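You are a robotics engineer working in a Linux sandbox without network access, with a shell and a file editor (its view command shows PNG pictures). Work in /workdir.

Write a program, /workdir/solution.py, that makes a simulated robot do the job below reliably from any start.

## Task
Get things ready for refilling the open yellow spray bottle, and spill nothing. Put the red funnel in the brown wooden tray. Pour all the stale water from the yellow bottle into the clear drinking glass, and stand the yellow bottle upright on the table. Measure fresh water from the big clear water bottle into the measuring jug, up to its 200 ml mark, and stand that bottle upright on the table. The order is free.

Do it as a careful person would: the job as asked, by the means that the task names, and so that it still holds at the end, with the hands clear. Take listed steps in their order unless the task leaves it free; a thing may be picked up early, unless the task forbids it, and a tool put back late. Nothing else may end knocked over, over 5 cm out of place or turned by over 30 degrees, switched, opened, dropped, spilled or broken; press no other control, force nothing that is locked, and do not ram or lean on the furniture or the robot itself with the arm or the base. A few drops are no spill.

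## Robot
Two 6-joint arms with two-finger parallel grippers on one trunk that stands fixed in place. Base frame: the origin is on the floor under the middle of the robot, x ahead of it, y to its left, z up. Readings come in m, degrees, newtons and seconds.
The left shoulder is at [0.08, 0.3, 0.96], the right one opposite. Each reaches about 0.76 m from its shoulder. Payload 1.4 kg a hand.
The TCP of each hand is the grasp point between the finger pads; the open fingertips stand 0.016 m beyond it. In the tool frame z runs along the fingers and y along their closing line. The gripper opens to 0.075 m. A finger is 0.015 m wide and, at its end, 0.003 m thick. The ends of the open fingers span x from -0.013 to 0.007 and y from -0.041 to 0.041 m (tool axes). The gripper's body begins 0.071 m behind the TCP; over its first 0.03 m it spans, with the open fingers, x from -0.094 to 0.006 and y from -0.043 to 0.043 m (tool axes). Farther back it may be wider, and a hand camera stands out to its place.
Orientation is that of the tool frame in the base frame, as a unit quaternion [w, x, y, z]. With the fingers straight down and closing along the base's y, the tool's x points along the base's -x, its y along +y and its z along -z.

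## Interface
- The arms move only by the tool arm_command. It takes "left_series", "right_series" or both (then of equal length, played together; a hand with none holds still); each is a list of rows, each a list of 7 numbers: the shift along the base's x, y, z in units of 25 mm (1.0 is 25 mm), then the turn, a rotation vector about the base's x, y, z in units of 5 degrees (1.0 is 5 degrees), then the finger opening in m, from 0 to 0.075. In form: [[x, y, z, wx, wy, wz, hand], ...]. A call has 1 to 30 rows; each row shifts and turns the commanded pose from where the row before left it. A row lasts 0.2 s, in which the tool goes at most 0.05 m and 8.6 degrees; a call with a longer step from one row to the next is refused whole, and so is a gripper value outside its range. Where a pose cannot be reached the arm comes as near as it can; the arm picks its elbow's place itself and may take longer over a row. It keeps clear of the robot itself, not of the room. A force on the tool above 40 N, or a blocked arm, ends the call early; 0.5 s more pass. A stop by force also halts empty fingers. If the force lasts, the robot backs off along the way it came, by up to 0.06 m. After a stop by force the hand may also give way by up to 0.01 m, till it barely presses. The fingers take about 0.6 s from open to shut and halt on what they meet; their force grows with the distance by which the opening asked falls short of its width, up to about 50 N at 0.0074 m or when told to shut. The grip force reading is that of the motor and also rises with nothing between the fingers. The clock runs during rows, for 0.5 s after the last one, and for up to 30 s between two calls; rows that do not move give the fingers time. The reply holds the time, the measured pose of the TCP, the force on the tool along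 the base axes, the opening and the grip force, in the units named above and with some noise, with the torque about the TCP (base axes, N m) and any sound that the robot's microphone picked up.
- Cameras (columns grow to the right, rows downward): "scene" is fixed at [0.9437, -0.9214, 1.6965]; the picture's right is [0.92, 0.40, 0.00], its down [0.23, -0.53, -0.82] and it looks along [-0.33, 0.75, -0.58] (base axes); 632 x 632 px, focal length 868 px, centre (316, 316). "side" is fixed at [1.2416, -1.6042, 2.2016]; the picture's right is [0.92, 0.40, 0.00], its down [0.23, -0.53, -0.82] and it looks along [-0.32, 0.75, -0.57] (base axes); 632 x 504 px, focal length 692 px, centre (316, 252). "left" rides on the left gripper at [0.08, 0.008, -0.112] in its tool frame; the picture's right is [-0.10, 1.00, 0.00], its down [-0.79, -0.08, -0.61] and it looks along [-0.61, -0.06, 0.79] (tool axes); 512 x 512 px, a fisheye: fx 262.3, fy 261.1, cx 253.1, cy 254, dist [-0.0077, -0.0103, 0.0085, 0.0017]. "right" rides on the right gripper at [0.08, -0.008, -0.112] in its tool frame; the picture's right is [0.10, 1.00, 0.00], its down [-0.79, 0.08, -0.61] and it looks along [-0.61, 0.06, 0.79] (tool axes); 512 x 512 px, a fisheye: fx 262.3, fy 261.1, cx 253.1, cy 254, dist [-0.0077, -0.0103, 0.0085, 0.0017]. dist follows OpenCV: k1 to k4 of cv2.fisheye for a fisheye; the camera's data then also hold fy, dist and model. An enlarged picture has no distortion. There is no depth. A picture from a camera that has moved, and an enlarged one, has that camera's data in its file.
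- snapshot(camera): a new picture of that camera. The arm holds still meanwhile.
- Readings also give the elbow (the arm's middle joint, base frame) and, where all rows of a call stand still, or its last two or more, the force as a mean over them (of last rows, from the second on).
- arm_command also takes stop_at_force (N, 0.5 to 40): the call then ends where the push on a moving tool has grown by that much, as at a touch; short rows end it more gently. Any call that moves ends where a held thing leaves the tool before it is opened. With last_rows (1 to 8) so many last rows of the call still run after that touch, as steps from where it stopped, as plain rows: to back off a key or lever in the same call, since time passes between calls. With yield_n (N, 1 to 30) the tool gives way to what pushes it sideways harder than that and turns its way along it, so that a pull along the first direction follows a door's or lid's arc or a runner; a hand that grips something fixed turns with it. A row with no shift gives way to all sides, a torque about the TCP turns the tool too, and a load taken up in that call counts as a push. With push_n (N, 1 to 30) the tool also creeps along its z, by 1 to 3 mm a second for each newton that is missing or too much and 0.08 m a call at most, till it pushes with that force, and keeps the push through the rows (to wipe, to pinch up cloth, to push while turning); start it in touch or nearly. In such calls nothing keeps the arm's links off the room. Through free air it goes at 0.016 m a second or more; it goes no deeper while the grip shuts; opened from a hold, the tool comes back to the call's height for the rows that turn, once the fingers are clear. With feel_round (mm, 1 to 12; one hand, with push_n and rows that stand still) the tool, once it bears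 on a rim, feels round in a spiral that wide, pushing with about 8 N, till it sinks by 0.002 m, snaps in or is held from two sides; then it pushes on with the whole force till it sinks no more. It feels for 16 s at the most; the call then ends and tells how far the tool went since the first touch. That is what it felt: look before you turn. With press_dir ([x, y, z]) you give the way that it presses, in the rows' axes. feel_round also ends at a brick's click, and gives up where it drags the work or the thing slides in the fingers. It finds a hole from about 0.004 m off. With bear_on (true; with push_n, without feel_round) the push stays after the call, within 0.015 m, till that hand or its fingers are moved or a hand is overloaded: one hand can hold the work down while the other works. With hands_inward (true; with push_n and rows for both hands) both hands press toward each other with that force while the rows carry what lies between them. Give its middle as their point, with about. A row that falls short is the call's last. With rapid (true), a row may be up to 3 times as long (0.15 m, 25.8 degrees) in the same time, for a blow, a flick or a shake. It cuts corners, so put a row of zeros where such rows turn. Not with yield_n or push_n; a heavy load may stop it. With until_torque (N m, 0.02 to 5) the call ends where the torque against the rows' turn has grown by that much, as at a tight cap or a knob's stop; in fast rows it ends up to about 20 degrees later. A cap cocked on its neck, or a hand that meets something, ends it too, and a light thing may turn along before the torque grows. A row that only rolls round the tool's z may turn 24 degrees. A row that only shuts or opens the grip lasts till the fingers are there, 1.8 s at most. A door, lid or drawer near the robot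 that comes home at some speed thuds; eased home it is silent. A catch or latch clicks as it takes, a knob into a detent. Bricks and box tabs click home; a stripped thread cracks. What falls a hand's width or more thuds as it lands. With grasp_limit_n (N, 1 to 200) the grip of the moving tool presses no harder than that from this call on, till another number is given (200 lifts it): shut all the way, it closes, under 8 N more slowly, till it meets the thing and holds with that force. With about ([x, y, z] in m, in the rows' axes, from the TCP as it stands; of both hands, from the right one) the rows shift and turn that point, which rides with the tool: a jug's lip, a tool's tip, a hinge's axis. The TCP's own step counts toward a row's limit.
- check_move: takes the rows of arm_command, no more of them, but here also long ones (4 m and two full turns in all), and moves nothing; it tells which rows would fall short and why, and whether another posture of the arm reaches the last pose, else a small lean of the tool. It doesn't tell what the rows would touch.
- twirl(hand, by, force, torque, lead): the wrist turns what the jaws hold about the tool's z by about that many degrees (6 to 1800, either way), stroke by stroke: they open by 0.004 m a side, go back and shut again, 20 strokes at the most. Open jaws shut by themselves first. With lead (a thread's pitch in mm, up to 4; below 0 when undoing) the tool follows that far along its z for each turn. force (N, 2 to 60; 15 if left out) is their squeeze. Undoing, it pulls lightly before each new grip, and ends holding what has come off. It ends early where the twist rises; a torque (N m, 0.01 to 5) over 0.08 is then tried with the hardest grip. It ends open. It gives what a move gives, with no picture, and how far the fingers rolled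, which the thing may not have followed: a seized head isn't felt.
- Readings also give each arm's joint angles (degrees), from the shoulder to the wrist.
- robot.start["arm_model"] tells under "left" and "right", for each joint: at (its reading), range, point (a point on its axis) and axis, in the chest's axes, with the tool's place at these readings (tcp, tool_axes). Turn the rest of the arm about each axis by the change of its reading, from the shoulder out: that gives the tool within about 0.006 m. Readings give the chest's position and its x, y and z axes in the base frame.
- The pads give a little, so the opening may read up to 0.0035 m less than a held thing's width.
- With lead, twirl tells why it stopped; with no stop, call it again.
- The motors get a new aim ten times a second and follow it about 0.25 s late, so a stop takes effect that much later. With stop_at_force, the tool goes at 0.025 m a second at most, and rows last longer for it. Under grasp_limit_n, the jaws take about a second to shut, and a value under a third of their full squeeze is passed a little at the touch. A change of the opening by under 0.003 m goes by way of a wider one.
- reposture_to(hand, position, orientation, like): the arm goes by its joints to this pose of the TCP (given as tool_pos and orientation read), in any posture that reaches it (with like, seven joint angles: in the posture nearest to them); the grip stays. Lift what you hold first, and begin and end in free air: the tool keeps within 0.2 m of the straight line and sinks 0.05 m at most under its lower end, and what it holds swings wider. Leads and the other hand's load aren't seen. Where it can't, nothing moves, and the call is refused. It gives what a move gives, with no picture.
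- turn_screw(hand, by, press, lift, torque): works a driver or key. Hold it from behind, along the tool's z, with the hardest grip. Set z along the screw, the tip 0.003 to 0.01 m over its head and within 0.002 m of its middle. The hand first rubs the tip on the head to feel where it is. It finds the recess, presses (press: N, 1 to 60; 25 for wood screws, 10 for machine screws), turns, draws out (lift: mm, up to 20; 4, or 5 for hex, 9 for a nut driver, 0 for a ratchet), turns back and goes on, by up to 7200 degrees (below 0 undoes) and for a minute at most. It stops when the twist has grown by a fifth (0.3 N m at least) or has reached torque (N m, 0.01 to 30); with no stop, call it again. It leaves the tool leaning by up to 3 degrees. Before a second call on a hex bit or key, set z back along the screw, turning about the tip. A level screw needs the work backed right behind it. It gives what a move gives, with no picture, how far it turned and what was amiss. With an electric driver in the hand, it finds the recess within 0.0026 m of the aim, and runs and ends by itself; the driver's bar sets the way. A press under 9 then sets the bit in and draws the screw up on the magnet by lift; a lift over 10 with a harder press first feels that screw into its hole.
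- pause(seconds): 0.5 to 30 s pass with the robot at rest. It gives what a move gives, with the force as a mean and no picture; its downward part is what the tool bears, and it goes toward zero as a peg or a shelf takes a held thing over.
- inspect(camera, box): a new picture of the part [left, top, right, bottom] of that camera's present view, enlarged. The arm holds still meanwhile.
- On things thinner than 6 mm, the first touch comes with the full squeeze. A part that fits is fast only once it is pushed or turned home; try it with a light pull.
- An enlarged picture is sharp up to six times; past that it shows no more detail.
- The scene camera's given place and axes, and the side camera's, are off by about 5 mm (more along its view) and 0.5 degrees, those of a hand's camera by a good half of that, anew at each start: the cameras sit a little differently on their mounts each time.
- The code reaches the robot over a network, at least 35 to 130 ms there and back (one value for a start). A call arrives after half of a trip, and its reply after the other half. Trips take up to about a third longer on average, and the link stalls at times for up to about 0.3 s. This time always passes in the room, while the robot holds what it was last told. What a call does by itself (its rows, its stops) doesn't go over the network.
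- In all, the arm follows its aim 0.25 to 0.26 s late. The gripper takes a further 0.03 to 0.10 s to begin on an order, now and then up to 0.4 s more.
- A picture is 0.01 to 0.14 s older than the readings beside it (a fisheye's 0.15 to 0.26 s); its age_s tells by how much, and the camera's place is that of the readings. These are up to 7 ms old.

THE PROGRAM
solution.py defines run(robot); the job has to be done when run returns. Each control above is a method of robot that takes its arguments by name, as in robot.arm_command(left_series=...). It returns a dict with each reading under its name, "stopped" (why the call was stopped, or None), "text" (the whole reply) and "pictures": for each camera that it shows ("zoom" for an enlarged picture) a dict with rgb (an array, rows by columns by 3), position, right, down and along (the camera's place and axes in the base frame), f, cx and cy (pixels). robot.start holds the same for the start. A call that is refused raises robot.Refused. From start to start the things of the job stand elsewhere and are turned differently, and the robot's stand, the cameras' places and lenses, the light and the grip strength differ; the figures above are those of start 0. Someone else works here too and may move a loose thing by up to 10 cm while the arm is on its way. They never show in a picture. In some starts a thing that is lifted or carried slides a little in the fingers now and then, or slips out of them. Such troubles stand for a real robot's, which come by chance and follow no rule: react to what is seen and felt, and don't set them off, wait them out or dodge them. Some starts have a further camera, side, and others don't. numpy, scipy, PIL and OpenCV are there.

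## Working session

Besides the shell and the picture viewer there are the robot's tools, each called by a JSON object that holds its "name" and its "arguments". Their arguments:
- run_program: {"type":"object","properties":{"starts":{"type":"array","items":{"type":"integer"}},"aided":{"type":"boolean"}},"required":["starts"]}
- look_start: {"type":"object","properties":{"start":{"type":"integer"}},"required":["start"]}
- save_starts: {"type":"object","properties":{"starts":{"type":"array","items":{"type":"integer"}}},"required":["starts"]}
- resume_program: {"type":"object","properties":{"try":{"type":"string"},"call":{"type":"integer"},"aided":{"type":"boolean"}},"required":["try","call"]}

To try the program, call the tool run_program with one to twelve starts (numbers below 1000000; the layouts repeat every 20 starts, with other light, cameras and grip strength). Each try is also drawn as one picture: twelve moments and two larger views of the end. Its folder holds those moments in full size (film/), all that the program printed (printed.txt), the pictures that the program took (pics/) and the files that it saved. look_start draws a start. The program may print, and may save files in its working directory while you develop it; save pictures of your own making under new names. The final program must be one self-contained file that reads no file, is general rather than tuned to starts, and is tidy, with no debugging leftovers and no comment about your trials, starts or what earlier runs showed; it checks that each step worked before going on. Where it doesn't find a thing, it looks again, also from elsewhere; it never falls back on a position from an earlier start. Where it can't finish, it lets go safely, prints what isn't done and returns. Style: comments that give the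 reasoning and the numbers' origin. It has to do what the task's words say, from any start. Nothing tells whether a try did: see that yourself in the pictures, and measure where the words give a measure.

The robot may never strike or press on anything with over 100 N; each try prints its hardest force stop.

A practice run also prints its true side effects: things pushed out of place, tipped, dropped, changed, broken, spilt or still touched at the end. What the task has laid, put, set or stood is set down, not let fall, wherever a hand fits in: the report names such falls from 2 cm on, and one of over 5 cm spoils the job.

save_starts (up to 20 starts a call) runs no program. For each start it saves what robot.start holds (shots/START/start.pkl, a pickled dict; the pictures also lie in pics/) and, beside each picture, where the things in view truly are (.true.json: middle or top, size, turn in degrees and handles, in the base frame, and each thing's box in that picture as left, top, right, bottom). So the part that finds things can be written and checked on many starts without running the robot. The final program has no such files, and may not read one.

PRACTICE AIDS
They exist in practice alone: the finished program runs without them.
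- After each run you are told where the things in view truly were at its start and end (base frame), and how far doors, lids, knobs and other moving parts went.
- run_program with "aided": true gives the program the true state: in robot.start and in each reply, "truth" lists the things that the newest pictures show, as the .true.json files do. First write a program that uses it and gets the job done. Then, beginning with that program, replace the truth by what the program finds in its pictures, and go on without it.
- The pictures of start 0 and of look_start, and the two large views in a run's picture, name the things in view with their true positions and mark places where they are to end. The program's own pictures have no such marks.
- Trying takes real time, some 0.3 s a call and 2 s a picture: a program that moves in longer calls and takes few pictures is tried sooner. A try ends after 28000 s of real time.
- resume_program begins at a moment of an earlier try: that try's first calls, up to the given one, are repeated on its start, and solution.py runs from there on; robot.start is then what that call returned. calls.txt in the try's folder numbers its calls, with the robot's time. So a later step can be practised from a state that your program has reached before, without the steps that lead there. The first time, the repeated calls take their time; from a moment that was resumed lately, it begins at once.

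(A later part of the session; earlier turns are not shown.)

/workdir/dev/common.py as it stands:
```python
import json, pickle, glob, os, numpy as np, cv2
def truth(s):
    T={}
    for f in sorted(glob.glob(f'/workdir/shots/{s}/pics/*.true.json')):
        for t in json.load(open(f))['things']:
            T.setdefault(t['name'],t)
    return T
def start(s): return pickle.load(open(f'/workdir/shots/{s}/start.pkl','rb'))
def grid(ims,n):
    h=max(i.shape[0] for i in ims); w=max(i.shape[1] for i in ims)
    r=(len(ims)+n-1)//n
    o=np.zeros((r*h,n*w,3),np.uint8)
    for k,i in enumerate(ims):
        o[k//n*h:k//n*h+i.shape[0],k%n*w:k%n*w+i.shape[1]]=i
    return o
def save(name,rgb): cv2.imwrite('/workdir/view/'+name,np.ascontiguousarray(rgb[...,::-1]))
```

```bash
cd /workdir; cat dev/h2.py dev/rl.py dev/lib.py dev/rec.py; ls shots runs | head -80
```

```text
from rl import *
ims=[]
L=load('031_start70')
for i in (405,409):
    im=pic(L[i])['rgb'][::-1,::-1]; lo,hi=np.percentile(im,(1,99.5)); im=np.clip((im-lo)/(hi-lo)*255,0,255).astype(np.uint8); ims.append(label(cv2.resize(im,(700,700)),i))
for run,t in (('031_start81',(.78,.14)),('031_start82',(.73,-.01))):
    L=load(run); i=pics(L,cam=['scene'])[0]; st=L[12]['state']; v=View('scene',pic(L[i]),Pose(*st['fixed']['scene']),{})
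    est=things_of(L,12)['tray']; tru=Thing('tray',(*t,.75),about(2,np.pi/2)); u=v.project(tru.p); x0,y0=(u-110).astype(int)
    im=cv2.resize(v.lens['rgb'][y0:y0+220,x0:x0+220],(700,700),interpolation=cv2.INTER_CUBIC)
    for th,c in ((est,(255,0,255)),(tru,(0,255,0))):
        for p in (v.project(th.contour(v.camera.p)[0])-(x0,y0)+.5)*700/220: cv2.circle(im,tuple(p.astype(int)),1,c,-1)
    f=tru.at(tru); fit([(v,f)],{f:standing_slack(f,.005)},.004); print(run,v.agreement(est),v.agreement(tru),v.agreement(f),(f.p-tru.p)*1000)
    ims.append(label(im,run))
save('a.png',grid(ims,2))
from lib import *
def load(run):
    f=glob.glob(f'/workdir/runs/{run}*/rec.pkl')[0]; o=open(f,'rb'); L=[]
    while True:
        try: x=pickle.load(o)
        except EOFError: return L
        if isinstance(x,list): return x
        L.append(x)
def pic(e,k=None):
    P=e['reply']['pictures']; p=P[k] if k else next(iter(P.values())); return dict(p,rgb=cv2.imdecode(p['rgb'],cv2.IMREAD_COLOR))
def label(im,t):
    im=np.ascontiguousarray(im); cv2.putText(im,str(t),(4,18),0,.6,(0,0,0),3); cv2.putText(im,str(t),(4,18),0,.6,(255,255,0),1); return im
def show(L,idx,n,size=400,name='a.png',gain=1.):
    ims=[]
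    for i in idx:
        im=pic(L[i])['rgb']; c=L[i]['kw'].get('camera')
        if c in SIGN: im=im[::-1,::-1]
        im=np.clip(im*gain,0,255).astype(np.uint8)
        ims.append(label(cv2.resize(im,(size,size*im.shape[0]//im.shape[1]),interpolation=cv2.INTER_AREA),'%d %s %s'%(i,c,L[i]['tag'])))
    save(name,grid(ims,n))
def pics(L,lo=1,hi=None,cam=None,name=None): return [i for i in range(lo,min(hi or len(L),len(L))) if L[i]['reply']['pictures'] and (cam is None or L[i]['kw'].get('camera') in cam) and (name is None or L[i]['name']==name)]
def chain_of(L,i,h): a=L[i]['state']['arms'][h]; return Chain(h,np.array(a['errors'])),np.array(a['read'])
def view_of(L,i):
    e=L[i]; st=e['state']; c=e['kw']['camera']; k=min(i+1,len(L)-1); S={}
    for h,a in st['arms'].items():
        ch,q=chain_of(L,i,h); cc,rr=body(ch,q,a['width']); m=np.r_[0:CAMERA.start,FINGERS] if h==c else np.r_[0:len(rr)]; S[h]=cc[m],rr[m]
    if c in st['fixed']: cam=Pose(*L[k]['state']['fixed'][c])
    else: cam=chain_of(L,k,c)[0].forward(chain_of(L,i,c)[1])@Pose(*st['arms'][c]['mount'])
    return View(c,pic(e),cam,S)
def held_of(L,i):
    for h,a in L[i]['state']['arms'].items():
        if a['load']: ch,q=chain_of(L,i,h); t=Thing(*a['load']); return t.at(ch.forward(q)@t)
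def things_of(L,i): return {n:Thing(n,*v) for n,v in L[i]['state']['things'].items()}
def times(run,L):
    T=[float(l.split()[1]) for l in open(glob.glob(f'/workdir/runs/{run}*/calls.txt')[0])]; return [0]+T[-(len(L)-1):]
# loads the parts of the program into one namespace
import glob as _g
for _f in sorted(_g.glob('/workdir/src/p[0-9]_*.py')): exec(compile(open(_f).read(),_f,'exec'))
from common import *
np.set_printoptions(precision=3,suppress=True,linewidth=200)
NAMES={'funnel':'funnel','yellow bottle':'yellow spray bottle','glass':'tumbler','jug':'measuring jug','big bottle':'big water bottle','tray':'tray'}
def true_things(T):
    if isinstance(T,list): T={t['name']:t for t in T}
    o={}
    for k,n in NAMES.items():
        if n in T:
            t=T[n]; c=np.array(t.get('centre',t.get('top'))); R=about(2,np.radians(t['yaw']))
            z=t.get('foot_top_z',[.75])[0]
            o[k]=Thing(k,np.array([c[0],c[1],z])-R[:,0]*{'jug':.0135,'funnel':.0055}.get(k,0),R)
    return o
def true_room(T):
    if isinstance(T,list): T={t['name']:t for t in T}
    room=Room(); room.things=true_things(T); t=room.things['tray']; n=t.R[:,1]*np.sign(t.R[0,1]); room.wall=(n,n@t.p+.19)
    X,Y=np.meshgrid((np.arange(MAP_SIZE[0])+.5)*CELL+MAP_CORNER[0],(np.arange(MAP_SIZE[1])+.5)*CELL+MAP_CORNER[1],indexing='ij')
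    for k,r in (('sponge',.055),('teaspoon',.05),('hand mirror',.08)):
        if k in T: c=T[k].get('centre',T[k].get('top')); room.open_table=np.minimum(room.open_table,np.maximum(np.hypot(X-c[0],Y-c[1])-r,0)).astype(np.float32)
    return room
def read_joints(r,side):
    a=np.radians(r[side+'_joint angles']); s=-SIGN[side]
    return np.array([s*a[0],a[1],a[3],a[4],s*(a[5]-np.pi/2),s*a[6]])
def screens_for(r,own=None):
    C=[];R=[]
    for h in SIGN:
        c,rr=body(Chain(h),read_joints(r,h),r[h+'_gripper_width'])
        if h==own: k=np.r_[12:24,28:len(rr)]; c,rr=c[k],rr[k]
        C.append(c);R.append(rr)
    return np.vstack(C),np.concatenate(R)
def overlay(v,things,im=None,pr=None,r=1):
    im=v.lens['rgb'].copy() if im is None else im; pr=pr or v.project
    for t in things:
        P,N,K=t.contour(v.camera.p); k=v.sees(P)
        for u,kk in zip(pr(P[k]),K[k]):
            if np.abs(u).max()<5000: cv2.circle(im,tuple(u.round().astype(int)),r,(255,0,255) if kk else (0,255,0),-1)
    return im
def crop(v,P,half,size=500):
    eye=v.camera.p; a=unit(P-eye); r=unit(np.cross(a,UP)); d=np.cross(a,r); f=size/2/half*np.linalg.norm(P-eye)
    g=(np.arange(size)-size/2)/f; X=eye+a+g[None,:,None]*r+g[:,None,None]*d; u=v.project(X).astype(np.float32)
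    def pr(Q): D=(Q-eye)@np.array([r,d,a]).T; return D[...,:2]/D[...,2:]*f+size/2
    return cv2.remap(v.lens['rgb'],u[...,0],u[...,1],cv2.INTER_CUBIC),pr
def links(side,q): return Chain(side).links(q)
def forward(side,q): return Chain(side).forward(q)
def solve(side,t): return Chain(side).solve(t)


# ---- development harness: records every call ----
import pickle, time as _time, traceback as _tb
np.set_printoptions(precision=1, suppress=True, linewidth=250)
class Rec:
    def __init__(s, robot):
        s.robot, s.start, s.Refused, s.n, s.tag, s.t, s.job = robot, robot.start, robot.Refused, -1, '', 0, None
        if 'exp' not in globals() and int(robot.start['pictures']['scene']['rgb'].sum()) % 2: s.start = dict(s.start, pictures={k: p for k, p in s.start['pictures'].items() if k != 'side'})
        s.truth, s.f, s.logf = {}, open('rec.pkl', 'wb'), open('log.txt', 'w')
        s.keep('start', {}, robot.start)
    def log(s, *a): print(s.n, '%.0fs' % s.t, *a, file=s.logf, flush=True)
    def keep(s, name, kw, r):
        r2 = dict(r); r2['pictures'] = {k: dict(p, rgb=cv2.imencode('.png', p['rgb'], [cv2.IMWRITE_PNG_COMPRESSION, 1])[1]) for k, p in r.get('pictures', {}).items()}
        s.n += 1; s.t = r.get('time', s.t); s.last = r
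        pickle.dump(dict(name=name, kw=kw, reply=r2, tag=s.tag, state=s.job and s.state()), s.f); s.f.flush()
        s.truth.update({t['name']: t for t in r.get('truth', [])})
        if r.get('stopped'): s.log('STOPPED', r['stopped'])
        for k in r:
            if 'sound' in k or 'heard' in k: s.log('SOUND', k, r[k])
    def state(s):
        j = s.job
        return dict(arms={h: dict(read=a.posture, errors=a.errors, doubt=a.doubt, trim=a.trim, weight=a.weight, firm=a.firm, told=a.told, width=a.width, opening=a.opening, mount=(a.mount.p, a.mount.R), load=a.load and (a.load.name, a.load.p, a.load.R)) for h, a in j.arms.items()},
                    things={n: (t.p, t.R) for n, t in j.room.things.items() if t is not None}, fixed={n: (c.p, c.R) for n, c in j.eyes.fixed.items()},
                    homes={n: (t.p, t.R) for n, t in j.homes.items()}, wetted=sorted(j.wetted), poured=sorted(j.poured), missing=sorted(j.room.missing), stood=sorted(j.stood))
    def __getattr__(s, name):
        def call(**kw):
            r = getattr(s.robot, name)(**kw); s.keep(name, kw, r); return r
        return call
TRUE = {'funnel': 'funnel', 'yellow bottle': 'yellow spray bottle', 'glass': 'tumbler', 'jug': 'measuring jug', 'big bottle': 'big water bottle', 'tray': 'tray'}
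def true_pose(R, name):
    t = R.truth.get(TRUE[name])
    if t is None: return None
    c = np.array(t.get('centre', t.get('top'))); M = about(2, rad(t['yaw']))
    return Pose(np.array([c[0], c[1], t.get('foot_top_z', [.75])[0]]) - M[:, 0] * {'jug': .0135, 'funnel': .0055}.get(name, 0), M)
def instrument(R):
    def wrap(cls, name, before=None, after=None):
        f = getattr(cls, name)
        def g(self, *a, **k):
            b = before(self, *a) if before else None
            try: r = f(self, *a, **k)
            except Exception as e:
                if not hasattr(e, 'seen'): e.seen = 1; R.log('!!', name, e, '' if isinstance(e, Trouble) else _tb.format_exc())
                raise
            if after: after(self, r, b, *a)
            return r
        setattr(cls, name, g)
    def stage(name):
        def b(self, *a):
            x = a[0] if a else ''; R.tag = name + ' ' + (x if isinstance(x, str) else (x.side[0] + ' ' + (x.load.name[:3] if x.load else ''))); R.log('==', R.tag, 'wall %.0f' % (_time.time() - T0))
        return b
    def errs(self, *a): R.log('   err', {n[:3]: ((t.p - true_pose(R, n).p) * 1000).round(0).astype(int).tolist() for n, t in self.room.things.items() if true_pose(R, n)}, self.room.missing or '')
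    init = Job.__init__
    def init2(self, robot): init(self, robot); R.job = self
    Job.__init__ = init2
    wrap(Job, 'prepare', stage('prepare'), errs); wrap(Job, 'put', stage('put'), errs)
    wrap(Job, 'take', stage('take'), lambda s, arm, b, n: R.log('   taken', arm.side, arm.width, R.last[arm.side + '_gripper_force'], 'tilt %.1f' % deg(arm.held.tilt())))
    for n in ('pour', 'clear_hands', 'empty', 'measure'): wrap(Job, n, stage(n))
    wrap(Job, 'measure', None, lambda s, *a: R.log('   amount %.0f' % s.amount))
    wrap(Job, 'way', None, lambda s, p, b, arm, goal: R.log('   way', arm.side[0], p and len(p), 'goal', deg(goal).round().astype(int), 'gap %.0f' % (1000 * s.room.gap(arm, goal, arm.width, arm.load))))
    def hand(s, r, b, arm, view):
        d = b[0].inv() @ arm.tool
        if True:
            R.log('     hand', arm.side[0], 'ok' if arm.errors is not b[1] else 'NO', 'blur %.0f>%.0f' % (b[2] * 1000, arm.blur(arm.posture) * 1000), deg(arm.errors[3:6]), 'd %.1f %.1f' % (norm(d.p) * 1000, deg(norm(rotvec(d.R)))), ' '.join('%s%.2f/%.1f' % (t.name[:1], *view.agreement(t)) for t in s.room.things.values() if view.agreement(t)[1] > .2))
    wrap(Eyes, 'locate_hand', lambda s, arm, v: (arm.tool, arm.errors, arm.blur(arm.posture)), hand)
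    wrap(Eyes, 'locate_load', lambda s, arm, v: arm.held, lambda s, r, b, arm, v: R.log('     load %.2f' % r, 'd', (arm.held.p + arm.held.R[:, 2] * GRIPS[b.name].height - b.p - b.R[:, 2] * GRIPS[b.name].height) * 1000, 'tilt %.1f > %.1f' % (deg(b.tilt()), deg(arm.held.tilt())), 'w', arm.width))
    wrap(Eyes, 'search', None, lambda s, r, b, views, name, c, h: R.log('     search', name[:3], len(views), 'old %.2f/%.1f' % belief(views, s.room.things[name]) if name in s.room.things else '', 'new %.2f' % r[1], r[0] and ((r[0].p - c) * 1000).round()))
    def lag(s, r, b, *a):
        d = deg(norm(Chain(s.side).forward(s.posture).step_to(Chain(s.side).forward(s.told))[3:]))
        if s.load is not None and abs(s.width - b) > .001: R.log('     WIDTH', b, s.width)
    wrap(Arm, 'by_joints', None, lambda s, r, b, *a: r or R.log('   REFUSED')); wrap(Arm, 'arrive', lambda s, *a: s.width, lag); wrap(Arm, 'regain', lambda s, *a: R.log('   regain')); wrap(Job, 'do'); wrap(Job, 'clear_hands')
    wrap(Eyes, 'review'); wrap(Arm, 'reach')
    wrap(Arm, 'lower', None, lambda s, r, b, goal: R.log('     lowered: foot %.1f' % ((s.held.p[2] - TABLE) * 1000), 'tilt %.1f' % deg(s.held.tilt())))
    wrap(Gauge, '__init__', None, lambda s, *a: R.log('   gauge', [v.name for v in s.views]))
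    def rd(s, r, b, *a):
        arm = next((x for x in R.job.arms.values() if x.load), None)
        R.log('     level', r and '%.1f mm %.0f ml' % (r * 1000, millilitres(r)), 'tilt %.1f' % deg(arm.held.tilt()) if arm else '')
    wrap(Gauge, 'read', None, rd)
_run, T0 = run, _time.time()
def run(robot):
    R = Rec(robot); instrument(R)
    try: (exp if 'exp' in globals() else _run)(R)
    except Exception: _tb.print_exc()
    R.log('end', 'wall %.0f' % (_time.time() - T0), 'cpu %.0f' % _time.process_time())
runs:
002_start1
003_start1
004_start19
005_start5
006_start5
007_start5
008_start5
009_start5
010_start0
010_start1
010_start2
011_start0
011_start3
011_start4
011_start6
011_start7
011_start8
012_start7
013_start7
014_start13
014_start17
014_start7
014_start9
015_start17
016_start10
016_start11
016_start12
016_start17
016_start4
016_start7
017_start17
018_start25
018_start34
018_start35
018_start36
018_start38
018_start39
019_start36
020_start36
021_start36
022_start36
023_start40
023_start41
023_start42
023_start43
023_start46
023_start48
023_start49
023_start53
024_start44
024_start45
024_start47
024_start50
024_start51
024_start52
024_start54
024_start55
024_start56
024_start57
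024_start58
024_start59
025_start55
026_start55
027_start55
028_start55
029_start55
030_start60
030_start61
030_start62
030_start63
030_start64
030_start65
030_start66
030_start67
030_start68
030_start75
030_start77
030_start79
031_start69
```

```bash
cd /workdir; cat src/p1*.py
```

```text
"""Get things ready for refilling the yellow spray bottle.

The funnel goes into the tray, the yellow bottle is emptied into the glass, and 200 ml are measured from
the big bottle into the jug. Each bottle is then stood where it was taken from.

- The things are found by laying their known outlines over the pictures of all cameras.
- The hands are some degrees off their readings, so each hand's camera corrects a model of its arm
  from the things that it sees.
- A grip is chosen together with its use, so that the same hold also serves to pour and to put down.
- The things are looked at again all along the way, and the width of the jaws is watched. Whatever has moved,
  slid or fallen is found anew and taken again.
- The water is measured by reading its level against the height of the jug's mark.
"""

import copy
import itertools
from types import SimpleNamespace

import cv2
import numpy as np
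from scipy.linalg import block_diag
from scipy.spatial import ConvexHull
from scipy.spatial.transform import Rotation

# ---------------------------------------------------------------------------
# Geometry. Lengths are metres, except in the tables of shapes (millimetres).
# ---------------------------------------------------------------------------

UP = np.array([0.0, 0.0, 1.0])
TABLE = 0.75  # height of the table top above the floor
SIGN = {"left": 1.0, "right": -1.0}
OTHER = {"left": "right", "right": "left"}
OPEN = 0.075
rad, deg, norm = np.radians, np.degrees, np.linalg.norm


def unit(v):
    return v / (norm(v, axis=-1, keepdims=True) + 1e-12)


def turn(rotation_vector):
    return Rotation.from_rotvec(rotation_vector).as_matrix()


def rotvec(R):
    return Rotation.from_matrix(R).as_rotvec()


def inverse(R):
    return np.swapaxes(R, -1, -2)


def about(axis, angle):
    """Rotation matrices about coordinate axis 0, 1 or 2."""
    angle = np.asarray(angle, float)
    R = np.zeros(angle.shape + (3, 3))
    i, j = (axis + 1) % 3, (axis + 2) % 3
    R[..., axis, axis] = 1
    R[..., i, i] = R[..., j, j] = np.cos(angle)
    R[..., j, i] = np.sin(angle)
    R[..., i, j] = -np.sin(angle)
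    return R


def heading(azimuth):
    return about(2, azimuth)[..., 0]


def combinations(*values):
    """Every combination of the values, as one flat array for each argument."""
    return [a.ravel() for a in np.meshgrid(*values, indexing="ij")]


class Pose:
    """A place p and an orientation R; both may be stacks of many."""

    def __init__(self, p, R=np.eye(3)):
        self.p, self.R = np.array(p, float), np.array(R, float)

    def __matmul__(self, other):
        return Pose(self.p + (self.R @ other.p[..., None])[..., 0], self.R @ other.R)

    def __getitem__(self, index):
        return Pose(self.p[index], self.R[index])

    def inv(self):
        return Pose(-(inverse(self.R) @ self.p[..., None])[..., 0], inverse(self.R))

    def shifted(self, shift):
        return Pose(self.p + shift, self.R)

    def carry(self, points):
        return self.p[..., None, :] + points @ inverse(self.R)

    def nudge(self, step):
        self.p, self.R = self.p + step[:3], turn(step[3:]) @ self.R

    def step_to(self, other):
        """The nudge that leads to the other pose."""
        return np.r_[other.p - self.p, rotvec(other.R @ self.R.T)]

    def put(self, pose):
        self.p, self.R = pose.p.copy(), pose.R.copy()

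    def tilt(self):
        return np.arccos(np.clip(self.R[..., 2, 2], -1, 1))


# The arm, from robot.start["arm_model"]. The joints are: turn, shoulder, elbow,
# wrist pitch, wrist yaw and roll; at zero the arm points straight up.
SHOULDER = np.array([0.02, 0, 0])
UPPER_ARM = np.array([0, 0, 0.264])
FOREARM = np.array([-0.06, 0, 0.245])
WRIST = np.array([0, 0, 0.074])
TOOL = np.array([0.044, 0, 0.1663])
BASE = {side: np.array([0.06, 0.3 * sign, 0.96]) for side, sign in SIGN.items()}
# The joints' ranges, drawn in where the arm would be straight (elbow 14), the
# wrist singular (yaw 90) or the hand behind the robot.
LOW = rad([-125, -80, 20, -88, -86, -118])
HIGH = rad([125, 118, 175, 88, 86, 118])
STIFFNESS = np.array([80, 80, 80, 10, 10, 10])  # N m per radian, from how the joints lag under a bottle


class Chain:
    """The kinematics of an arm. A posture is what its six motors read.

    errors holds what is wrong with the model: the zeros of the six joints, and a shift and a turn of the base.
    """

    def __init__(self, side, errors=np.zeros(12)):
        self.side, self.errors = side, errors

    @property
    def base(self):
        return Pose(BASE[self.side] + self.errors[6:9], turn(self.errors[9:]))

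    def links(self, posture):
        """Poses of the upper arm, the forearm, the wrist, the yaw link and the tool."""
        q, base = posture + self.errors[:6], self.base
        turned = base.R @ about(2, q[..., 0])
        upper, fore, wrist = (turned @ about(1, q[..., 1:k].sum(-1)) for k in (2, 3, 4))
        yawed = wrist @ about(0, q[..., 4])
        rolled = yawed @ about(2, q[..., 5])
        steps = [turned @ SHOULDER, upper @ UPPER_ARM, fore @ FOREARM, wrist @ WRIST, rolled @ TOOL]
        return [Pose(p, R) for p, R in zip(base.p + np.cumsum(steps, 0), (upper, fore, wrist, yawed, rolled))]

    def forward(self, posture):
        return self.links(posture)[-1]

    def solve(self, tool):
        """Postures for tool poses, elbow up; NaN where out of reach."""
        tool = self.base.inv() @ tool
        w = tool.p - tool.R @ TOOL
        azimuth = np.arctan2(w[..., 1], w[..., 0])
        R = about(2, -azimuth) @ tool.R
        pitch = (np.arctan2(R[..., 0, 2], R[..., 2, 2]) + 0.5) % (2 * np.pi) - 0.5
        yaw = np.arcsin(np.clip(-R[..., 1, 2], -1, 1))
        roll = np.arctan2(R[..., 1, 0], R[..., 1, 1])
        out = np.hypot(w[..., 0], w[..., 1]) - SHOULDER[0] - WRIST[2] * np.sin(pitch)
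        up = w[..., 2] - WRIST[2] * np.cos(pitch)
        a, b = norm(UPPER_ARM), norm(FOREARM)
        cos = (out**2 + up**2 - a * a - b * b) / (2 * a * b)
        bend = np.where(np.abs(cos) <= 1, np.arccos(np.clip(cos, -1, 1)), np.nan)
        shoulder = np.arctan2(out, up) - np.arctan2(b * np.sin(bend), a + b * np.cos(bend))
        elbow = bend + np.arctan2(-FOREARM[0], FOREARM[2])
        return np.stack([azimuth, shoulder, elbow, pitch - shoulder - elbow, yaw, roll], -1) - self.errors[:6]

    def slopes(self, posture, part):
        """How a part that rides on the tool shifts and turns with each of the errors."""
        pose = self.forward(posture) @ part
        return np.transpose([pose.step_to(Chain(self.side, self.errors + small).forward(posture) @ part) / 1e-5
                             for small in 1e-5 * np.eye(12)])

    def sag(self, posture, load):
        """How far the joints give for each newton of a load; its water runs toward the middle as it is tipped."""
        held = self.forward(posture[..., None, :]) @ load
        nudged = self.forward(posture[..., None, :] + 1e-4 * np.eye(6)) @ load
        centre = load.shape.height * np.interp(held.tilt(), rad([55, 90]), (0.2, 0.42))
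        sinks = (held.p - nudged.p)[..., 2] + centre * (held.R - nudged.R)[..., 2, 2]
        return sinks / 1e-4 / STIFFNESS


def leeway(q):
    """How far the joints are from the ends of their ranges, in radians."""
    return np.nan_to_num(np.minimum(q - LOW, HIGH - q).min(-1), nan=-1)


def pointing(azimuth, dip):
    """Tool orientation with the fingers toward azimuth, dipped under the level."""
    return about(2, azimuth) @ about(1, np.pi / 2 + dip)


# ---------------------------------------------------------------------------
# The shapes of the things, measured from enlarged pictures of them.
# ---------------------------------------------------------------------------

EDGE, RIDGE = 0, 1  # an outline shows as a step in colour, a clear rim as a bright line


def facing(points, tangents, eye, outward):
    """Normals of a curve that lie across the line of sight."""
    n = unit(np.cross(tangents, points - eye))
    return n * np.sign((n * outward).sum(-1, keepdims=True) + 1e-12)


def circle(z, r, eye, gap):
    spokes = heading(np.linspace(-np.pi, np.pi, max(12, int(2 * np.pi * r / gap)), endpoint=False))
    points = spokes * r + UP * z
    return points, facing(points, np.cross(UP, spokes), eye, spokes)


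def segment(a, b, eye, outward, gap):
    n = int(norm(b - a) / gap) + 1
    points = a + (b - a) * ((np.arange(n) + 0.5) / n)[:, None]
    return points, facing(points, b - a, eye, outward)


class Lathe:
    """A body of revolution, given as (height, radius) pairs."""

    def __init__(self, profile, rim=False):
        self.z, self.r = np.array(profile, float).T / 1000
        self.height, self.rim = self.z[-1], rim

    def radius(self, z):
        return np.interp(z, self.z, self.r)

    def outline(self, eye, gap):
        """Points of the silhouette seen from eye, their normals and their kinds."""
        away, azimuth = np.hypot(eye[0], eye[1]) + 1e-9, np.arctan2(eye[1], eye[0])
        lean = np.arctan2(-np.diff(self.r), np.diff(self.z))
        length = np.append(0, np.cumsum(np.hypot(np.diff(self.r), np.diff(self.z))))
        s = np.arange(gap / 2, length[-1], gap)
        z, r, a = np.interp(s, length, self.z), np.interp(s, length, self.r), lean[np.searchsorted(length, s) - 1]
        cos = (r - np.tan(a) * (eye[2] - z)) / away  # where the line of sight grazes the wall
        k = np.abs(cos) < 1
        parts = [(z[k], r[k], sign * np.arccos(cos[k]), a[k]) for sign in (1, -1)]
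        bounds = np.r_[-np.pi / 2, lean, np.pi / 2]
        for z, r, below, above in zip(self.z, self.r, bounds[:-1], bounds[1:]):  # and its corners
            if above > below:
                psi = np.linspace(-np.pi, np.pi, max(12, int(2 * np.pi * r / gap)), endpoint=False)
                a = np.arctan((r - away * np.cos(psi)) / (eye[2] - z + 1e-9))
                k = (a > below) & (a < above)
                parts.append((np.full(k.sum(), z), np.full(k.sum(), r), psi[k], a[k]))
        z, r, psi, a = (column[:, None] for column in np.concatenate(parts, 1))
        spokes = heading(psi[:, 0] + azimuth)
        points, normals = spokes * r + UP * z, spokes * np.cos(a) + UP * np.sin(a)
        levels, sight = np.linspace(0, self.height, 40), points - eye
        passing = eye[:2] + sight[:, None, :2] * ((levels - eye[2]) / (sight[:, 2:] + 1e-9))[..., None]
        k = (norm(passing, axis=-1) > self.radius(levels) - 0.0005).all(1)  # not hidden by the body
        pieces = [(points[k], normals[k], EDGE)]
        if self.rim:
            pieces.append((*circle(self.height - 0.001, self.r[-1] - 0.0012, eye, gap), RIDGE))
        return pieces

    def balls(self):
        """Spheres (x, y, z, radius) that fill it: a row along the axis and a ring at the foot."""
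        z = np.linspace(0.75 * self.r.max(), self.height - self.r[-1] / 2, int(self.height / 0.022))
        ring = heading(rad(np.arange(0, 360, 60))) * (self.radius(0.012) - 0.014) + UP * 0.014
        return np.vstack([np.c_[0 * z, 0 * z, z, self.radius(z)], np.c_[ring, np.full(6, 0.015)]])


class Jug(Lathe):
    """The rim bulges by 12 mm to a spout; the handle is a flat rod, 11 by 18 mm, across from it."""

    def outline(self, eye, gap):
        (points, normals, _), (rim, across, _) = super().outline(eye, gap)
        from_spout = np.abs(np.arctan2(rim[:, 1], -rim[:, 0]))
        rim = rim + unit(rim * [1, 1, 0]) * 0.012 * np.exp(-(from_spout[:, None] / rad(20)) ** 1.6)
        round_part = (points[:, 2] < 0.11) | (points[:, 0] > -0.045)
        pieces = [(points[round_part], normals[round_part], EDGE), (rim, across, RIDGE)]
        side = unit(np.cross(UP, eye - (0.094, 0, 0)))
        for out in (side, -side):
            edge = out * norm(side * (0.0055, 0.009, 0))
            pieces.append((*segment(edge + (0.093, 0, 0.035), edge + (0.095, 0, 0.115), eye, out, gap), EDGE))
        return pieces


class Hull:
    """A convex body, given as boxes (x range, y range, heights) that it wraps."""

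    def __init__(self, *boxes):
        self.corners = np.array([c for box in boxes for c in itertools.product(*box)], float) / 1000
        self.hull, self.height = ConvexHull(self.corners), self.corners[:, 2].max()

    def outline(self, eye, gap):
        front = self.hull.equations @ np.append(eye, 1) > 0
        pieces = []
        for face, k in itertools.product(np.flatnonzero(front), range(3)):
            if not front[self.hull.neighbors[face, k]]:
                a, b = self.corners[np.delete(self.hull.simplices[face], k)]
                pieces.append((*segment(a, b, eye, a - self.corners.mean(0), 2 * gap), EDGE))
        return pieces


class Fingers:
    """The two edges of each open finger that its hand's camera sees, in the tool frame."""

    EDGES = np.array([[(-9.1, 37.3, 10), (-34.3, 37.3, -28)], [(3.5, 42.1, 8), (11.3, 47.3, -36)]]) / 1000

    def outline(self, eye, gap):
        pieces = []
        for mirror, (a, b) in itertools.product(((1, 1, 1), (1, -1, 1)), self.EDGES):
            outward = ((a + b) / 2 - self.EDGES.mean((0, 1))) * mirror
            pieces.append((*segment(a * mirror, b * mirror, eye, outward, gap / 2), EDGE))
        return pieces


SHAPES = {
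    "fingers": Fingers(),
    "funnel": Lathe([(0, 40), (2, 39), (4, 36.8), (10, 35), (16, 32), (22, 28), (28, 22.3), (33, 16.2),
                     (37, 10.7), (41, 7.3), (50, 6), (63.5, 4.6)]),
    "yellow bottle": Lathe([(0, 29), (3, 34.5), (8, 38.5), (16, 40.3), (28, 39.8), (45, 37.8), (70, 33.5),
                            (100, 27.3), (118, 23), (128, 19.5), (134, 15), (138, 12.3), (154, 12.3)]),
    "big bottle": Lathe([(0, 25), (4, 31), (12, 36.3), (25, 39), (135, 39), (155, 38.2), (170, 36.8),
                         (180, 34.9), (190, 33.7), (200, 34.4), (212, 36.1), (228, 37.8), (245, 37.4),
                         (260, 34.2), (275, 27.5), (286, 20.4), (294, 14), (316, 12.5)]),
    "glass": Lathe([(0, 35), (92, 39.5)], rim=True),
    "jug": Jug([(0, 49.7), (145, 60)], rim=True),
    "tray": Hull([(-158, 158), (-107, 107), [0]], [(-159, 159), (-110, 110), [46]], [(-160, 160), (-45, 45), [62]]),
    "beam": Hull([(-77.6, 162.5), (-432, 432), (794, 857)]),  # the robot's own cross beam
}
TRAY_FLOOR = 0.009
TRAY_INSIDE = np.array([0.144, 0.094])  # half length and half width


class Thing(Pose):
    """A shape in a pose: the origin is the middle of its foot, a jug's handle is along x."""

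    def __init__(self, name, p, R=np.eye(3)):
        super().__init__(p, R)
        self.name, self.shape = name, SHAPES[name]

    def at(self, pose):
        moved = copy.copy(self)
        moved.put(pose)
        return moved

    @property
    def fallen(self):
        return self.tilt() > rad(15)

    def balls(self):
        balls = self.shape.balls()
        return self.carry(balls[:, :3]), balls[:, 3]

    def contour(self, eye, gap=0.005):
        pieces = self.shape.outline((eye - self.p) @ self.R, gap)
        points, normals = (np.vstack([piece[k] for piece in pieces]) for k in (0, 1))
        kinds = np.concatenate([np.full(len(piece[0]), piece[2]) for piece in pieces])
        return self.carry(points), normals @ self.R.T, kinds
```

```bash
cd /workdir; cat src/p2*.py src/p3*.py; ls shots; cat dev/common.py
```

```text
# ---------------------------------------------------------------------------
# Keeping clear: the arms as spheres (x, y, z, radius), the room as posts and boxes.
# ---------------------------------------------------------------------------


def row(a, b, count, radius):
    return [(*p, radius) for p in np.linspace(a, b, count)]


UPPER_BALLS = np.array(row((0, 0, 30), (0, 0, 264), 6, 43)) / 1000
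FORE_BALLS = np.array([(-25, 0, 0, 46)] + row((-60, 0, 40), (-60, 0, 205), 5, 42)) / 1000
WRIST_BALLS = np.array([(0, -12, 0, 42), (0, 12, 0, 42), (0, -15, 30, 33), (0, 15, 30, 33), (-60, 0, 70, 46)]) / 1000
PALM_BALLS = np.array(row((-44, 0, -170), (-44, 0, -115), 3, 32)
                      + [(x, y, -92, 24) for x in (-15, -72) for y in (-24, 24)]
                      + row((12, 0, -122), (60, 0, -122), 3, 12) + [(88, 0, -124, 19)]) / 1000  # with the camera
FINGER_BALLS = np.array([(0, 2, 10, 7), (0, 4, -4, 9), (0, 6, -21, 12), (1, 8, -41, 14), (2, 10, -62, 15),
                         (-12, 3, -5, 8), (-22, 5, -22, 12), (-34, 7, -40, 14), (-25, 9, -60, 16),
                         (-52, 8, -61, 16), (-78, 4, -75, 16)]) / 1000
# Where the parts lie in the list that body() makes.
UPPER, FORE, HAND, CAMERA, FINGERS, LOAD = (slice(0, 6), slice(6, 17), slice(17, 50), slice(24, 28),
                                            slice(28, 50), slice(50, None))

# Posts (x, y, radius, height) that hold each thing, in its own frame.
POSTS = {
    "funnel": [(0, 0, 45, 15), (0, 0, 32, 32), (0, 0, 12, 64)],
    "yellow bottle": [(0, 0, 41, 65), (0, 0, 34, 100), (0, 0, 27, 130), (0, 0, 14, 154)],
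    "big bottle": [(0, 0, 39, 265), (0, 0, 30, 290), (0, 0, 15, 316)],
    "glass": [(0, 0, 40, 92)],
    "jug": [(0, 0, 60, 145), (-57, 0, 17, 145), (70, 0, 13, 137), (90, 0, 12, 135)],
}
TRAY_WALLS = [((0, sign * 0.102, 0), (0.16, 0.008, 0.052)) for sign in (1, -1)] + \
             [((sign * 0.152, 0, 0), (0.008, 0.11, 0.062)) for sign in (1, -1)]
CLUTTER = 0.04  # whatever else lies on the table is lower than this
CELL = 0.01  # of the map of the table, which begins at MAP_CORNER
MAP_CORNER, MAP_SIZE = np.array([0.0, -0.7]), (100, 150)


def body(arm, q, opening=OPEN, load=None):
    """Centres and radii of the spheres of an arm, and of the thing that it holds."""
    finger = FINGER_BALLS + [0, opening / 2, 0, 0]
    hand = [PALM_BALLS, finger, finger * [1, -1, 1, 1]]
    if load is not None:
        hand.append(np.column_stack(load.balls()))
    upper, fore, wrist, _, tool = arm.links(q)
    parts = ((upper, UPPER_BALLS), (fore, FORE_BALLS), (wrist, WRIST_BALLS), (tool, np.vstack(hand)))
    centres = np.concatenate([link.carry(balls[:, :3]) for link, balls in parts], -2)
    return centres.astype(np.float32), np.concatenate([balls[:, 3] for _, balls in parts]).astype(np.float32)


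def from_posts(points, posts):
    x, y, radius, top = np.float32(posts).T
    beside = np.sqrt((points[..., :1] - x) ** 2 + (points[..., 1:2] - y) ** 2) - radius
    return np.sqrt((np.maximum(beside, 0) ** 2 + np.maximum(points[..., 2:] - top, 0) ** 2).min(-1))


def from_box(points, centre, half):
    return norm(np.maximum(np.abs(points - np.float32(centre)) - np.float32(half), 0), axis=-1)


def between(a, a_radii, b, b_radii):
    """For each sphere of a, the gap to the nearest sphere of b."""
    squares = (a * a).sum(-1)[..., None] + (b * b).sum(-1)[..., None, :] - 2 * a @ inverse(b)
    return (np.sqrt(np.maximum(squares, 0)) - b_radii).min(-1) - a_radii


def joined(parts):
    """Several sets of spheres as one."""
    return np.vstack([np.zeros((0, 3)), *(part[0] for part in parts)]), np.hstack([[], *(part[1] for part in parts)])


def in_sight(eye, points, centres, radii):
    """Which points are not hidden from the eye by the spheres."""
    centres, sight = centres - eye, points - eye
    along = unit(sight) @ centres.T
    nearest = np.clip(along, 0, norm(sight, axis=-1, keepdims=True))
    return ((centres**2).sum(-1) - 2 * nearest * along + nearest**2 > radii**2).all(-1)


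def posts_of(thing):
    if thing.fallen:
        centres, radii = thing.balls()
        return np.c_[centres[:, :2], radii, centres[:, 2] + radii]
    posts = np.array(POSTS[thing.name]) / 1000
    centres = thing.carry(posts[:, :3] * [1, 1, 0])
    return np.c_[centres[:, :2], posts[:, 2], thing.p[2] + posts[:, 3]]


class Room:
    """What is known to stand about, and how near a posture comes to it."""

    def __init__(self):
        self.things = {}  # those that stand free, by name
        self.missing = set()  # the names of those that are not where they were last seen
        self.dropped = set()  # and of those that have been dropped
        self.arms = {}  # the spheres of each arm as it stands
        self.wall = None  # (normal, offset) of the wall behind the table
        self.open_table = np.ones(MAP_SIZE, np.float32)  # each cell's distance from clutter

    def copy(self):
        other = copy.copy(self)
        other.things, other.arms = dict(self.things), dict(self.arms)
        return other

    def standing(self):
        return [thing for name, thing in self.things.items() if name not in self.missing]

    def in_tray(self, points):
        tray = self.things.get("tray")
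        return tray is not None and (np.abs((points - tray.p) @ tray.R)[..., :2] < TRAY_INSIDE).all(-1)

    def on_table(self, point):
        """Whether there is surely bare table under a point; it reaches 0.7 m out from the wall."""
        return self.wall is not None and self.wall[1] - point @ self.wall[0] < 0.65 and not self.in_tray(point)

    def under(self, points):
        """The spots under these points on which a thing would stand."""
        return points * [1, 1, 0] + np.multiply.outer(TABLE + TRAY_FLOOR * self.in_tray(points), UP)

    def gap(self, arm, q, opening=OPEN, load=None, landing=False):
        """The least gap of each posture; negative where it touches or can't be taken.

        A landing load and the fingers that hold it may come near the table; landings() sees to their tips.
        """
        q = np.asarray(q)
        flat = q.reshape(-1, 6)
        gaps = np.full(len(flat), -1.0)
        possible = np.flatnonzero(leeway(flat) > rad(1))
        for start in range(0, len(possible), 1000):
            some = possible[start:start + 1000]
            gaps[some] = self._gap(arm, flat[some], opening, load, landing)
        return gaps.reshape(q.shape[:-1])

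    def _gap(self, arm, q, opening, load, landing):
        c, r = body(arm, q, opening, load)
        cell = np.clip(((c[..., :2] - MAP_CORNER) / CELL).astype(int), 0, np.subtract(MAP_SIZE, 1))
        height = c[..., 2] - TABLE
        d = np.minimum(height, np.hypot(self.open_table[cell[..., 0], cell[..., 1]], np.maximum(height - CLUTTER, 0)))
        if landing:
            d[:, LOAD] = 1
            d[:, FINGERS] += 0.015
        d = np.minimum(d, from_box(c, (0.0425, 0, 0.825), (0.12, 0.432, 0.032)))  # the beam
        d = np.minimum(d, from_posts(c, [(-0.04, 0, 0.035, 2)]))  # the mast on it
        for name, thing in self.things.items():
            if name == "tray":
                inside = np.float32((c - thing.p) @ thing.R)
                d = np.minimum(d, np.min([from_box(inside, *wall) for wall in TRAY_WALLS], 0))
            elif load is None or name != load.name:
                d = np.minimum(d, from_posts(c, posts_of(thing)))
        if self.wall is not None:  # tall things stand along the wall, up to 0.11 m out and 0.22 m high
            d = np.minimum(d, self.wall[1] - c @ self.wall[0] - np.interp(height, (0.24, 0.32), (0.11, 0.03)))
        d = (d - r).min(1)
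        # The robot keeps clear of itself by its own model, so these need no further margin.
        own = [between(c[:, 12:], r[12:], c[:, :4], r[:4]),
               between(c[:, CAMERA], r[CAMERA], c[:, FORE], r[FORE]),
               from_posts(c[:, 12:], [(*BASE[arm.side][:2], 0.045, 1.0)]) - r[12:]]
        d = np.minimum(d, np.hstack(own).min(1) + 0.015)
        if load is not None:
            d = np.minimum(d, between(c[:, LOAD], r[LOAD], c[:, :17], r[:17]).min(1))
        if OTHER[arm.side] in self.arms:
            d = np.minimum(d, between(c, r, *self.arms[OTHER[arm.side]]).min(1) - 0.01)
        # The rows are tool poses; they name one posture only with the wrist in front of the shoulder.
        wrist = arm.links(q)[3].p - arm.base.p
        ahead = (wrist * heading(q[:, 0])).sum(-1) > 0.08
        return np.where(ahead & (q[:, 1:4].sum(1) > 0), d, -1)


TRAVEL = np.array([0.45, 0.45, 0.4, 0.3, 0.22, 0.16])  # how far a radian of each joint moves the hand


def travel(a, b):
    return norm((b - a) * TRAVEL, axis=-1)


def twist(tool, load):
    """The share of a load's leverage that acts about the closing line, where friction alone holds it."""
    return np.abs((np.cross((tool @ load).R[..., 2], UP) * tool.R[..., 1]).sum(-1))


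def route(room, arm, start, goal, opening=OPEN, load=None, most_tilt=np.pi, most_twist=1.0):
    """Postures that lead from start to goal in straight lines of the joints, or None.

    The margin grows with the way from either end, up to the widest for which a way is found.
    """
    ends = room.gap(arm, [start, goal], opening, load)
    rng = np.random.default_rng(0)

    def free(a, b):
        """The free part of the line from a to b, and whether that is all of it."""
        q = np.linspace(a, b, int(travel(a, b) / 0.012) + 2)
        need = np.minimum(ends[0] + 0.15 * travel(q, start), ends[1] + 0.15 * travel(q, goal)) - 0.003
        good = room.gap(arm, q, opening, load) >= np.minimum(need, margin)
        if load is not None:
            tool = arm.forward(q)
            good &= ((tool @ load).tilt() <= most_tilt) & (twist(tool, load) <= most_twist)
        return q[:len(q) if good.all() else good.argmin()], good.all()

    def grow(tree, aim):
        nearest = int(travel(np.array([q for q, _ in tree]), aim).argmin())
        q, arrived = free(tree[nearest][0], aim)
        if len(q) > 1:
            tree.append((q[-1] if arrived else q[max(1, 3 * len(q) // 4 - 1)], nearest))
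        return len(q) > 1, arrived

    def branch(tree):
        index = len(tree) - 1
        while index >= 0:
            q, index = tree[index]
            yield q

    def shorten(path):
        for _ in range(50):
            if len(path) > 2:
                i, j = sorted(rng.choice(len(path) - 1, 2, replace=False))
                a = path[i] + (path[i + 1] - path[i]) * rng.random() ** 2
                b = path[j + 1] + (path[j] - path[j + 1]) * rng.random() ** 2
                if free(a, b)[1]:
                    path = path[:i + 1] + [a, b] + path[j + 1:]
        kept, i = [start], 0
        while i < len(path) - 1:
            i = next(j for j in range(len(path) - 1, i, -1) if j == i + 1 or free(path[i], path[j])[1])
            kept.append(path[i])
        return kept

    if ends[1] <= 0:
        return None
    for margin, attempts in ((0.05, 150), (0.035, 300), (0.022, 600), (0.012, 1200)):
        if free(start, goal)[1]:
            return [start, goal]
        trees = [(start, -1)], [(goal, -1)]
        for attempt in range(attempts):  # two trees that grow toward each other (RRT-connect)
            one, two = trees[attempt % 2], trees[1 - attempt % 2]
            astray = rng.normal(size=6) * rng.uniform(0.15, 0.8)
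            if most_twist < 1:  # the wrist makes up for the other joints, so that the hand keeps its dip
                astray[3] -= 0.9 * astray[1:4].sum()
            aim = start + (goal - start) * rng.uniform(-0.1, 1.1) + astray
            if grow(one, np.clip(aim, LOW + 0.1, HIGH - 0.1))[0] and grow(two, one[-1][0])[1]:
                return shorten(list(branch(trees[0]))[::-1] + list(branch(trees[1]))[1:])
    return None


# ---------------------------------------------------------------------------
# Plans: how to take a thing so that it can also be poured or put down.
# ---------------------------------------------------------------------------

# height: of the grip on the thing; seat: where that point of its axis lies in the tool frame;
# dips: of the fingers under the level; standoff: the length of the straight way in;
# width: what the jaws read when they hold it; play: how much less they may read, as it slides down
# its taper, before it needs a new hold; weight: in newtons, with its water.
GRIPS = {
    "funnel": SimpleNamespace(height=0.053, seat=(-0.002, 0, 0.004), dips=(25, 30, 35, 40, 50, 60, 75),
                              standoff=0.06, opening=0.05, width=0.0146, play=0.001, weight=0.2),
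    # Low enough on the cone, and flat enough, for the mouth to stand clear of the fingers.
    "yellow bottle": SimpleNamespace(height=0.095, seat=(-0.004, 0, -0.004), dips=(15, 20, 25, 30),
                                     standoff=0.075, opening=OPEN, width=0.06, play=0.005, weight=1.0),
    # Only its waist fits between the jaws, and only with the fingers nearly level.
    "big bottle": SimpleNamespace(height=0.191, seat=(-0.005, 0, -0.008), dips=(0, 8, 16, 24),
                                  standoff=0.08, opening=OPEN, width=0.065, play=0.005, weight=4.5),
}
# A funnel on its side is taken with the very fingertips, since its spout lies on the table.
# The dips are those that the fingers will have once it stands again.
FALLEN = SimpleNamespace(height=0.047, seat=(-0.003, 0, 0.011), dips=(-25, -12, 0, 12, 160, 172))
RISE = 0.06  # of the straight way up from the table, and down to it
# tilts: from before the water reaches the lip to the most that is needed; above: the lip's
# height over the rim at those tilts; short: how far the lip stays short of the middle;
# water: the weight of what is poured.
POURS = {
    "yellow bottle": SimpleNamespace(into="glass", tilts=rad([65, 80, 95, 108, 120, 130]), short=0.012,
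                                     above=[0.085, 0.06, 0.042, 0.032, 0.025, 0.022], water=0.7),
    "big bottle": SimpleNamespace(into="jug", tilts=rad([55, 68, 80, 89, 98]), short=0.015,
                                  above=[0.13, 0.085, 0.056, 0.046, 0.04], water=2.0),
}
# Parked, a hand is above all things, hides none from the room's cameras, and overlooks the table itself.
PARK = {side: rad([12 * sign, -36, 98, 67, 5 * sign, 45 * sign]) for side, sign in SIGN.items()}
AZIMUTHS = rad(np.arange(-180, 180, 7.5))


def merit(gaps, q):
    """How good paths are (last axis: along the path): wide gaps, and joints far from their ends.

    The readings are off by up to 15 mm and 6 degrees, so more than twice that gains nothing.
    """
    gap, spare = gaps.min(-1), deg(leeway(q).min(-1))
    value = -np.exp(-gap / 0.012) - 0.6 * np.exp(-spare / 4)
    return np.where((gap > 0.006) & (spare > 2.5), value, -np.inf)


def in_hand(name, grip, dip):
    """The pose of a thing in the tool frame when it is gripped with that dip."""
    R = pointing(0, dip).T
    return Thing(name, grip.seat - R @ UP * grip.height, R)


def way_in(name, tool):
    """The direction in which the hand comes: level onto a bottle, along the fingers onto the funnel."""
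    return tool.R[..., 2] if name == "funnel" else unit(tool.R[..., 2] * [1, 1, 0])


def landings(room, arm, load, places, turns):
    """Rate standing the load on each place, turned by each angle; the same as picking it up there."""
    grip = GRIPS[load.name]
    tool = Pose(places, turns) @ load.inv()
    steps = np.linspace(0, 1, 4)[:, None]
    tools = Pose(tool.p[:, None], tool.R[:, None])
    back = arm.solve(tools.shifted(-way_in(load.name, tool)[:, None] * steps * grip.standoff))
    up = arm.solve(tools.shifted(UP * steps * RISE))
    q = np.concatenate([back, up], 1)
    gaps = np.full(q.shape[:2], -1.0)
    tips = tool.carry(np.array([(x, y * (grip.opening / 2 + 0.003), 0.016) for x in (-0.013, 0.007) for y in (-1, 1)]))
    k = (leeway(q).min(1) > 0) & ((tips - room.under(tips))[..., 2].min(1) > 0.002)
    rest = room.copy()
    rest.things.pop(load.name, None)
    gaps[k] = np.hstack([rest.gap(arm, back[k], grip.opening, landing=True),
                         rest.gap(arm, up[k], grip.width, load, landing=True)])
    return merit(gaps, q), q


def pour_path(load, receiver, azimuth, spin, extra, tilts):
    """Tool poses that tip the load toward azimuth with its lip over the receiver."""
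    pour, shape = POURS[load.name], load.shape
    azimuth, spin, extra = (np.asarray(a)[..., None] for a in (azimuth, spin, extra))
    height = receiver.shape.height + np.interp(tilts, pour.tilts, pour.above) + extra
    lip = receiver.p + UP * height[..., None] - heading(azimuth) * pour.short
    R = about(2, azimuth) @ about(1, tilts)
    return Pose(lip - R @ [shape.r[-1], 0, shape.height], R @ about(2, spin)) @ load.inv()


def pours(room, arm, load):
    """The ways to pour with the load as it is held, best first."""
    pour, grip = POURS[load.name], GRIPS[load.name]
    azimuth, spin, extra = combinations(AZIMUTHS, AZIMUTHS, (0, 0.015, 0.03))
    tools = pour_path(load, room.things[pour.into], azimuth, spin, extra, pour.tilts)
    q = arm.solve(tools)
    k = np.flatnonzero((leeway(q).min(1) > rad(2.5)) & (np.abs(np.diff(q, axis=1)).max((1, 2)) < 0.7))
    value = merit(room.gap(arm, q[k], grip.width, load), q[k]) - 4 * extra[k]
    value -= (0.8 if load.name == "big bottle" else 0.15) * twist(tools[k], load).max(-1) ** 2
    order = np.argsort(-value)[:np.isfinite(value).sum()]
    return [SimpleNamespace(value=value[i], q=q[k[i]], style=(azimuth[k[i]], spin[k[i]], extra[k[i]])) for i in order[:300]]


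def put_downs(room, arm, load, spots, costs, home):
    """The ways to stand the load on one of these spots, best first.

    A bottle is to be turned as it was at home. The funnel may be turned any way, and may lean so that a steep
    hold reaches farther or a level one clears the tray: up to 60 degrees it settles on its mouth by itself.
    """
    if load.name == "funnel":
        i, azimuth, lean = combinations(range(len(spots)), AZIMUTHS, rad([0, 10, 20, 45, -25, -45]))
        places = spots[i] + UP * load.shape.r.max() * np.sin(np.abs(lean))[:, None]
        turns, costs = about(2, azimuth) @ about(1, -lean), costs[i] + 1.2 * np.abs(lean)
    else:
        i, spin = combinations(range(len(spots)), rad([0, -15, 15, -40, 40]))
        places, turns, costs = spots[i], about(2, spin) @ home.R, costs[i] + np.abs(spin)
    value, q = landings(room, arm, load, places, turns)
    order = np.argsort(costs - value)[:min(np.isfinite(value).sum(), 300)]
    return [SimpleNamespace(value=value[k] - costs[k], q=q[k], pose=Pose(places[k], turns[k])) for k in order]


def table_places(room, arm, load, home):
    """The ways to stand the load on the table, as near as may be to where it was taken from."""
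    away, toward = combinations((0.03, 0.07, 0.12, 0.2), AZIMUTHS[::4])
    spots = home.p + heading(toward) * away[:, None]
    k = [room.on_table(spot) for spot in spots]
    return put_downs(room, arm, load, room.under(np.vstack([home.p, spots[k]])), np.r_[0, 8 * away[k]], home)


def tray_places(room, arm, load):
    """The ways to stand the load in the tray."""
    reach = TRAY_INSIDE - load.shape.r.max() - 0.016
    x, y = combinations(np.linspace(-1, 1, 7) * reach[0], np.linspace(-1, 1, 4) * reach[1])
    spots = room.things["tray"].carry(np.c_[x, y, np.full(len(x), TRAY_FLOOR)])
    return put_downs(room, arm, load, spots, np.zeros(len(x)), None)


def plans(room, arms, name):
    """The ways to take a thing and use it."""
    thing, free, found = room.things[name], room.copy(), []
    free.arms = {side: body(arm, PARK[side]) for side, arm in arms.items()}
    grip = FALLEN if thing.fallen else GRIPS[name]
    # A fallen funnel may be met askew: it swings round its spout as the jaws close.
    skew, spin = combinations(rad([0, -18, 18]) if thing.fallen else [0], AZIMUTHS)
    turns = about(2, skew) @ thing.R @ about(2, spin)
    poses = Pose(thing.p + (thing.R[:, 2] - turns[:, :, 2]) * grip.height, turns)
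    for arm, dip in itertools.product(arms.values(), rad(grip.dips)):
        load = in_hand(name, grip, dip)
        value, q = landings(free, arm, load, poses.p, poses.R)
        if not np.isfinite(value).any():
            continue
        uses = pours(free, arm, load) if name in POURS else tray_places(free, arm, load)
        if thing.fallen and not uses:  # stood up on the table, it can be taken again
            uses = table_places(free, arm, load, thing)
        if not uses:
            continue
        begins, values = np.array([use.q[0] for use in uses]), np.array([use.value for use in uses])
        for i in np.flatnonzero(np.isfinite(value)):
            total = value[i] + (values - 0.15 * travel(q[i, -1], begins)).max() - 0.05 * abs(q[i, 0, 4]) - abs(skew[i])
            found.append(SimpleNamespace(value=total - 0.15 * dip * (name in POURS), arm=arm, load=load, pose=poses[i], q=q[i]))
    return found
0
1
10
11
12
13
14
15
16
17
18
19
2
3
4
5
6
7
8
9
import json, pickle, glob, os, numpy as np, cv2
def truth(s):
    T={}
    for f in sorted(glob.glob(f'/workdir/shots/{s}/pics/*.true.json')):
        for t in json.load(open(f))['things']:
            T.setdefault(t['name'],t)
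    return T
def start(s): return pickle.load(open(f'/workdir/shots/{s}/start.pkl','rb'))
def grid(ims,n):
    h=max(i.shape[0] for i in ims); w=max(i.shape[1] for i in ims)
    r=(len(ims)+n-1)//n
    o=np.zeros((r*h,n*w,3),np.uint8)
    for k,i in enumerate(ims):
        o[k//n*h:k//n*h+i.shape[0],k%n*w:k%n*w+i.shape[1]]=i
    return o
def save(name,rgb): cv2.imwrite('/workdir/view/'+name,np.ascontiguousarray(rgb[...,::-1]))
```

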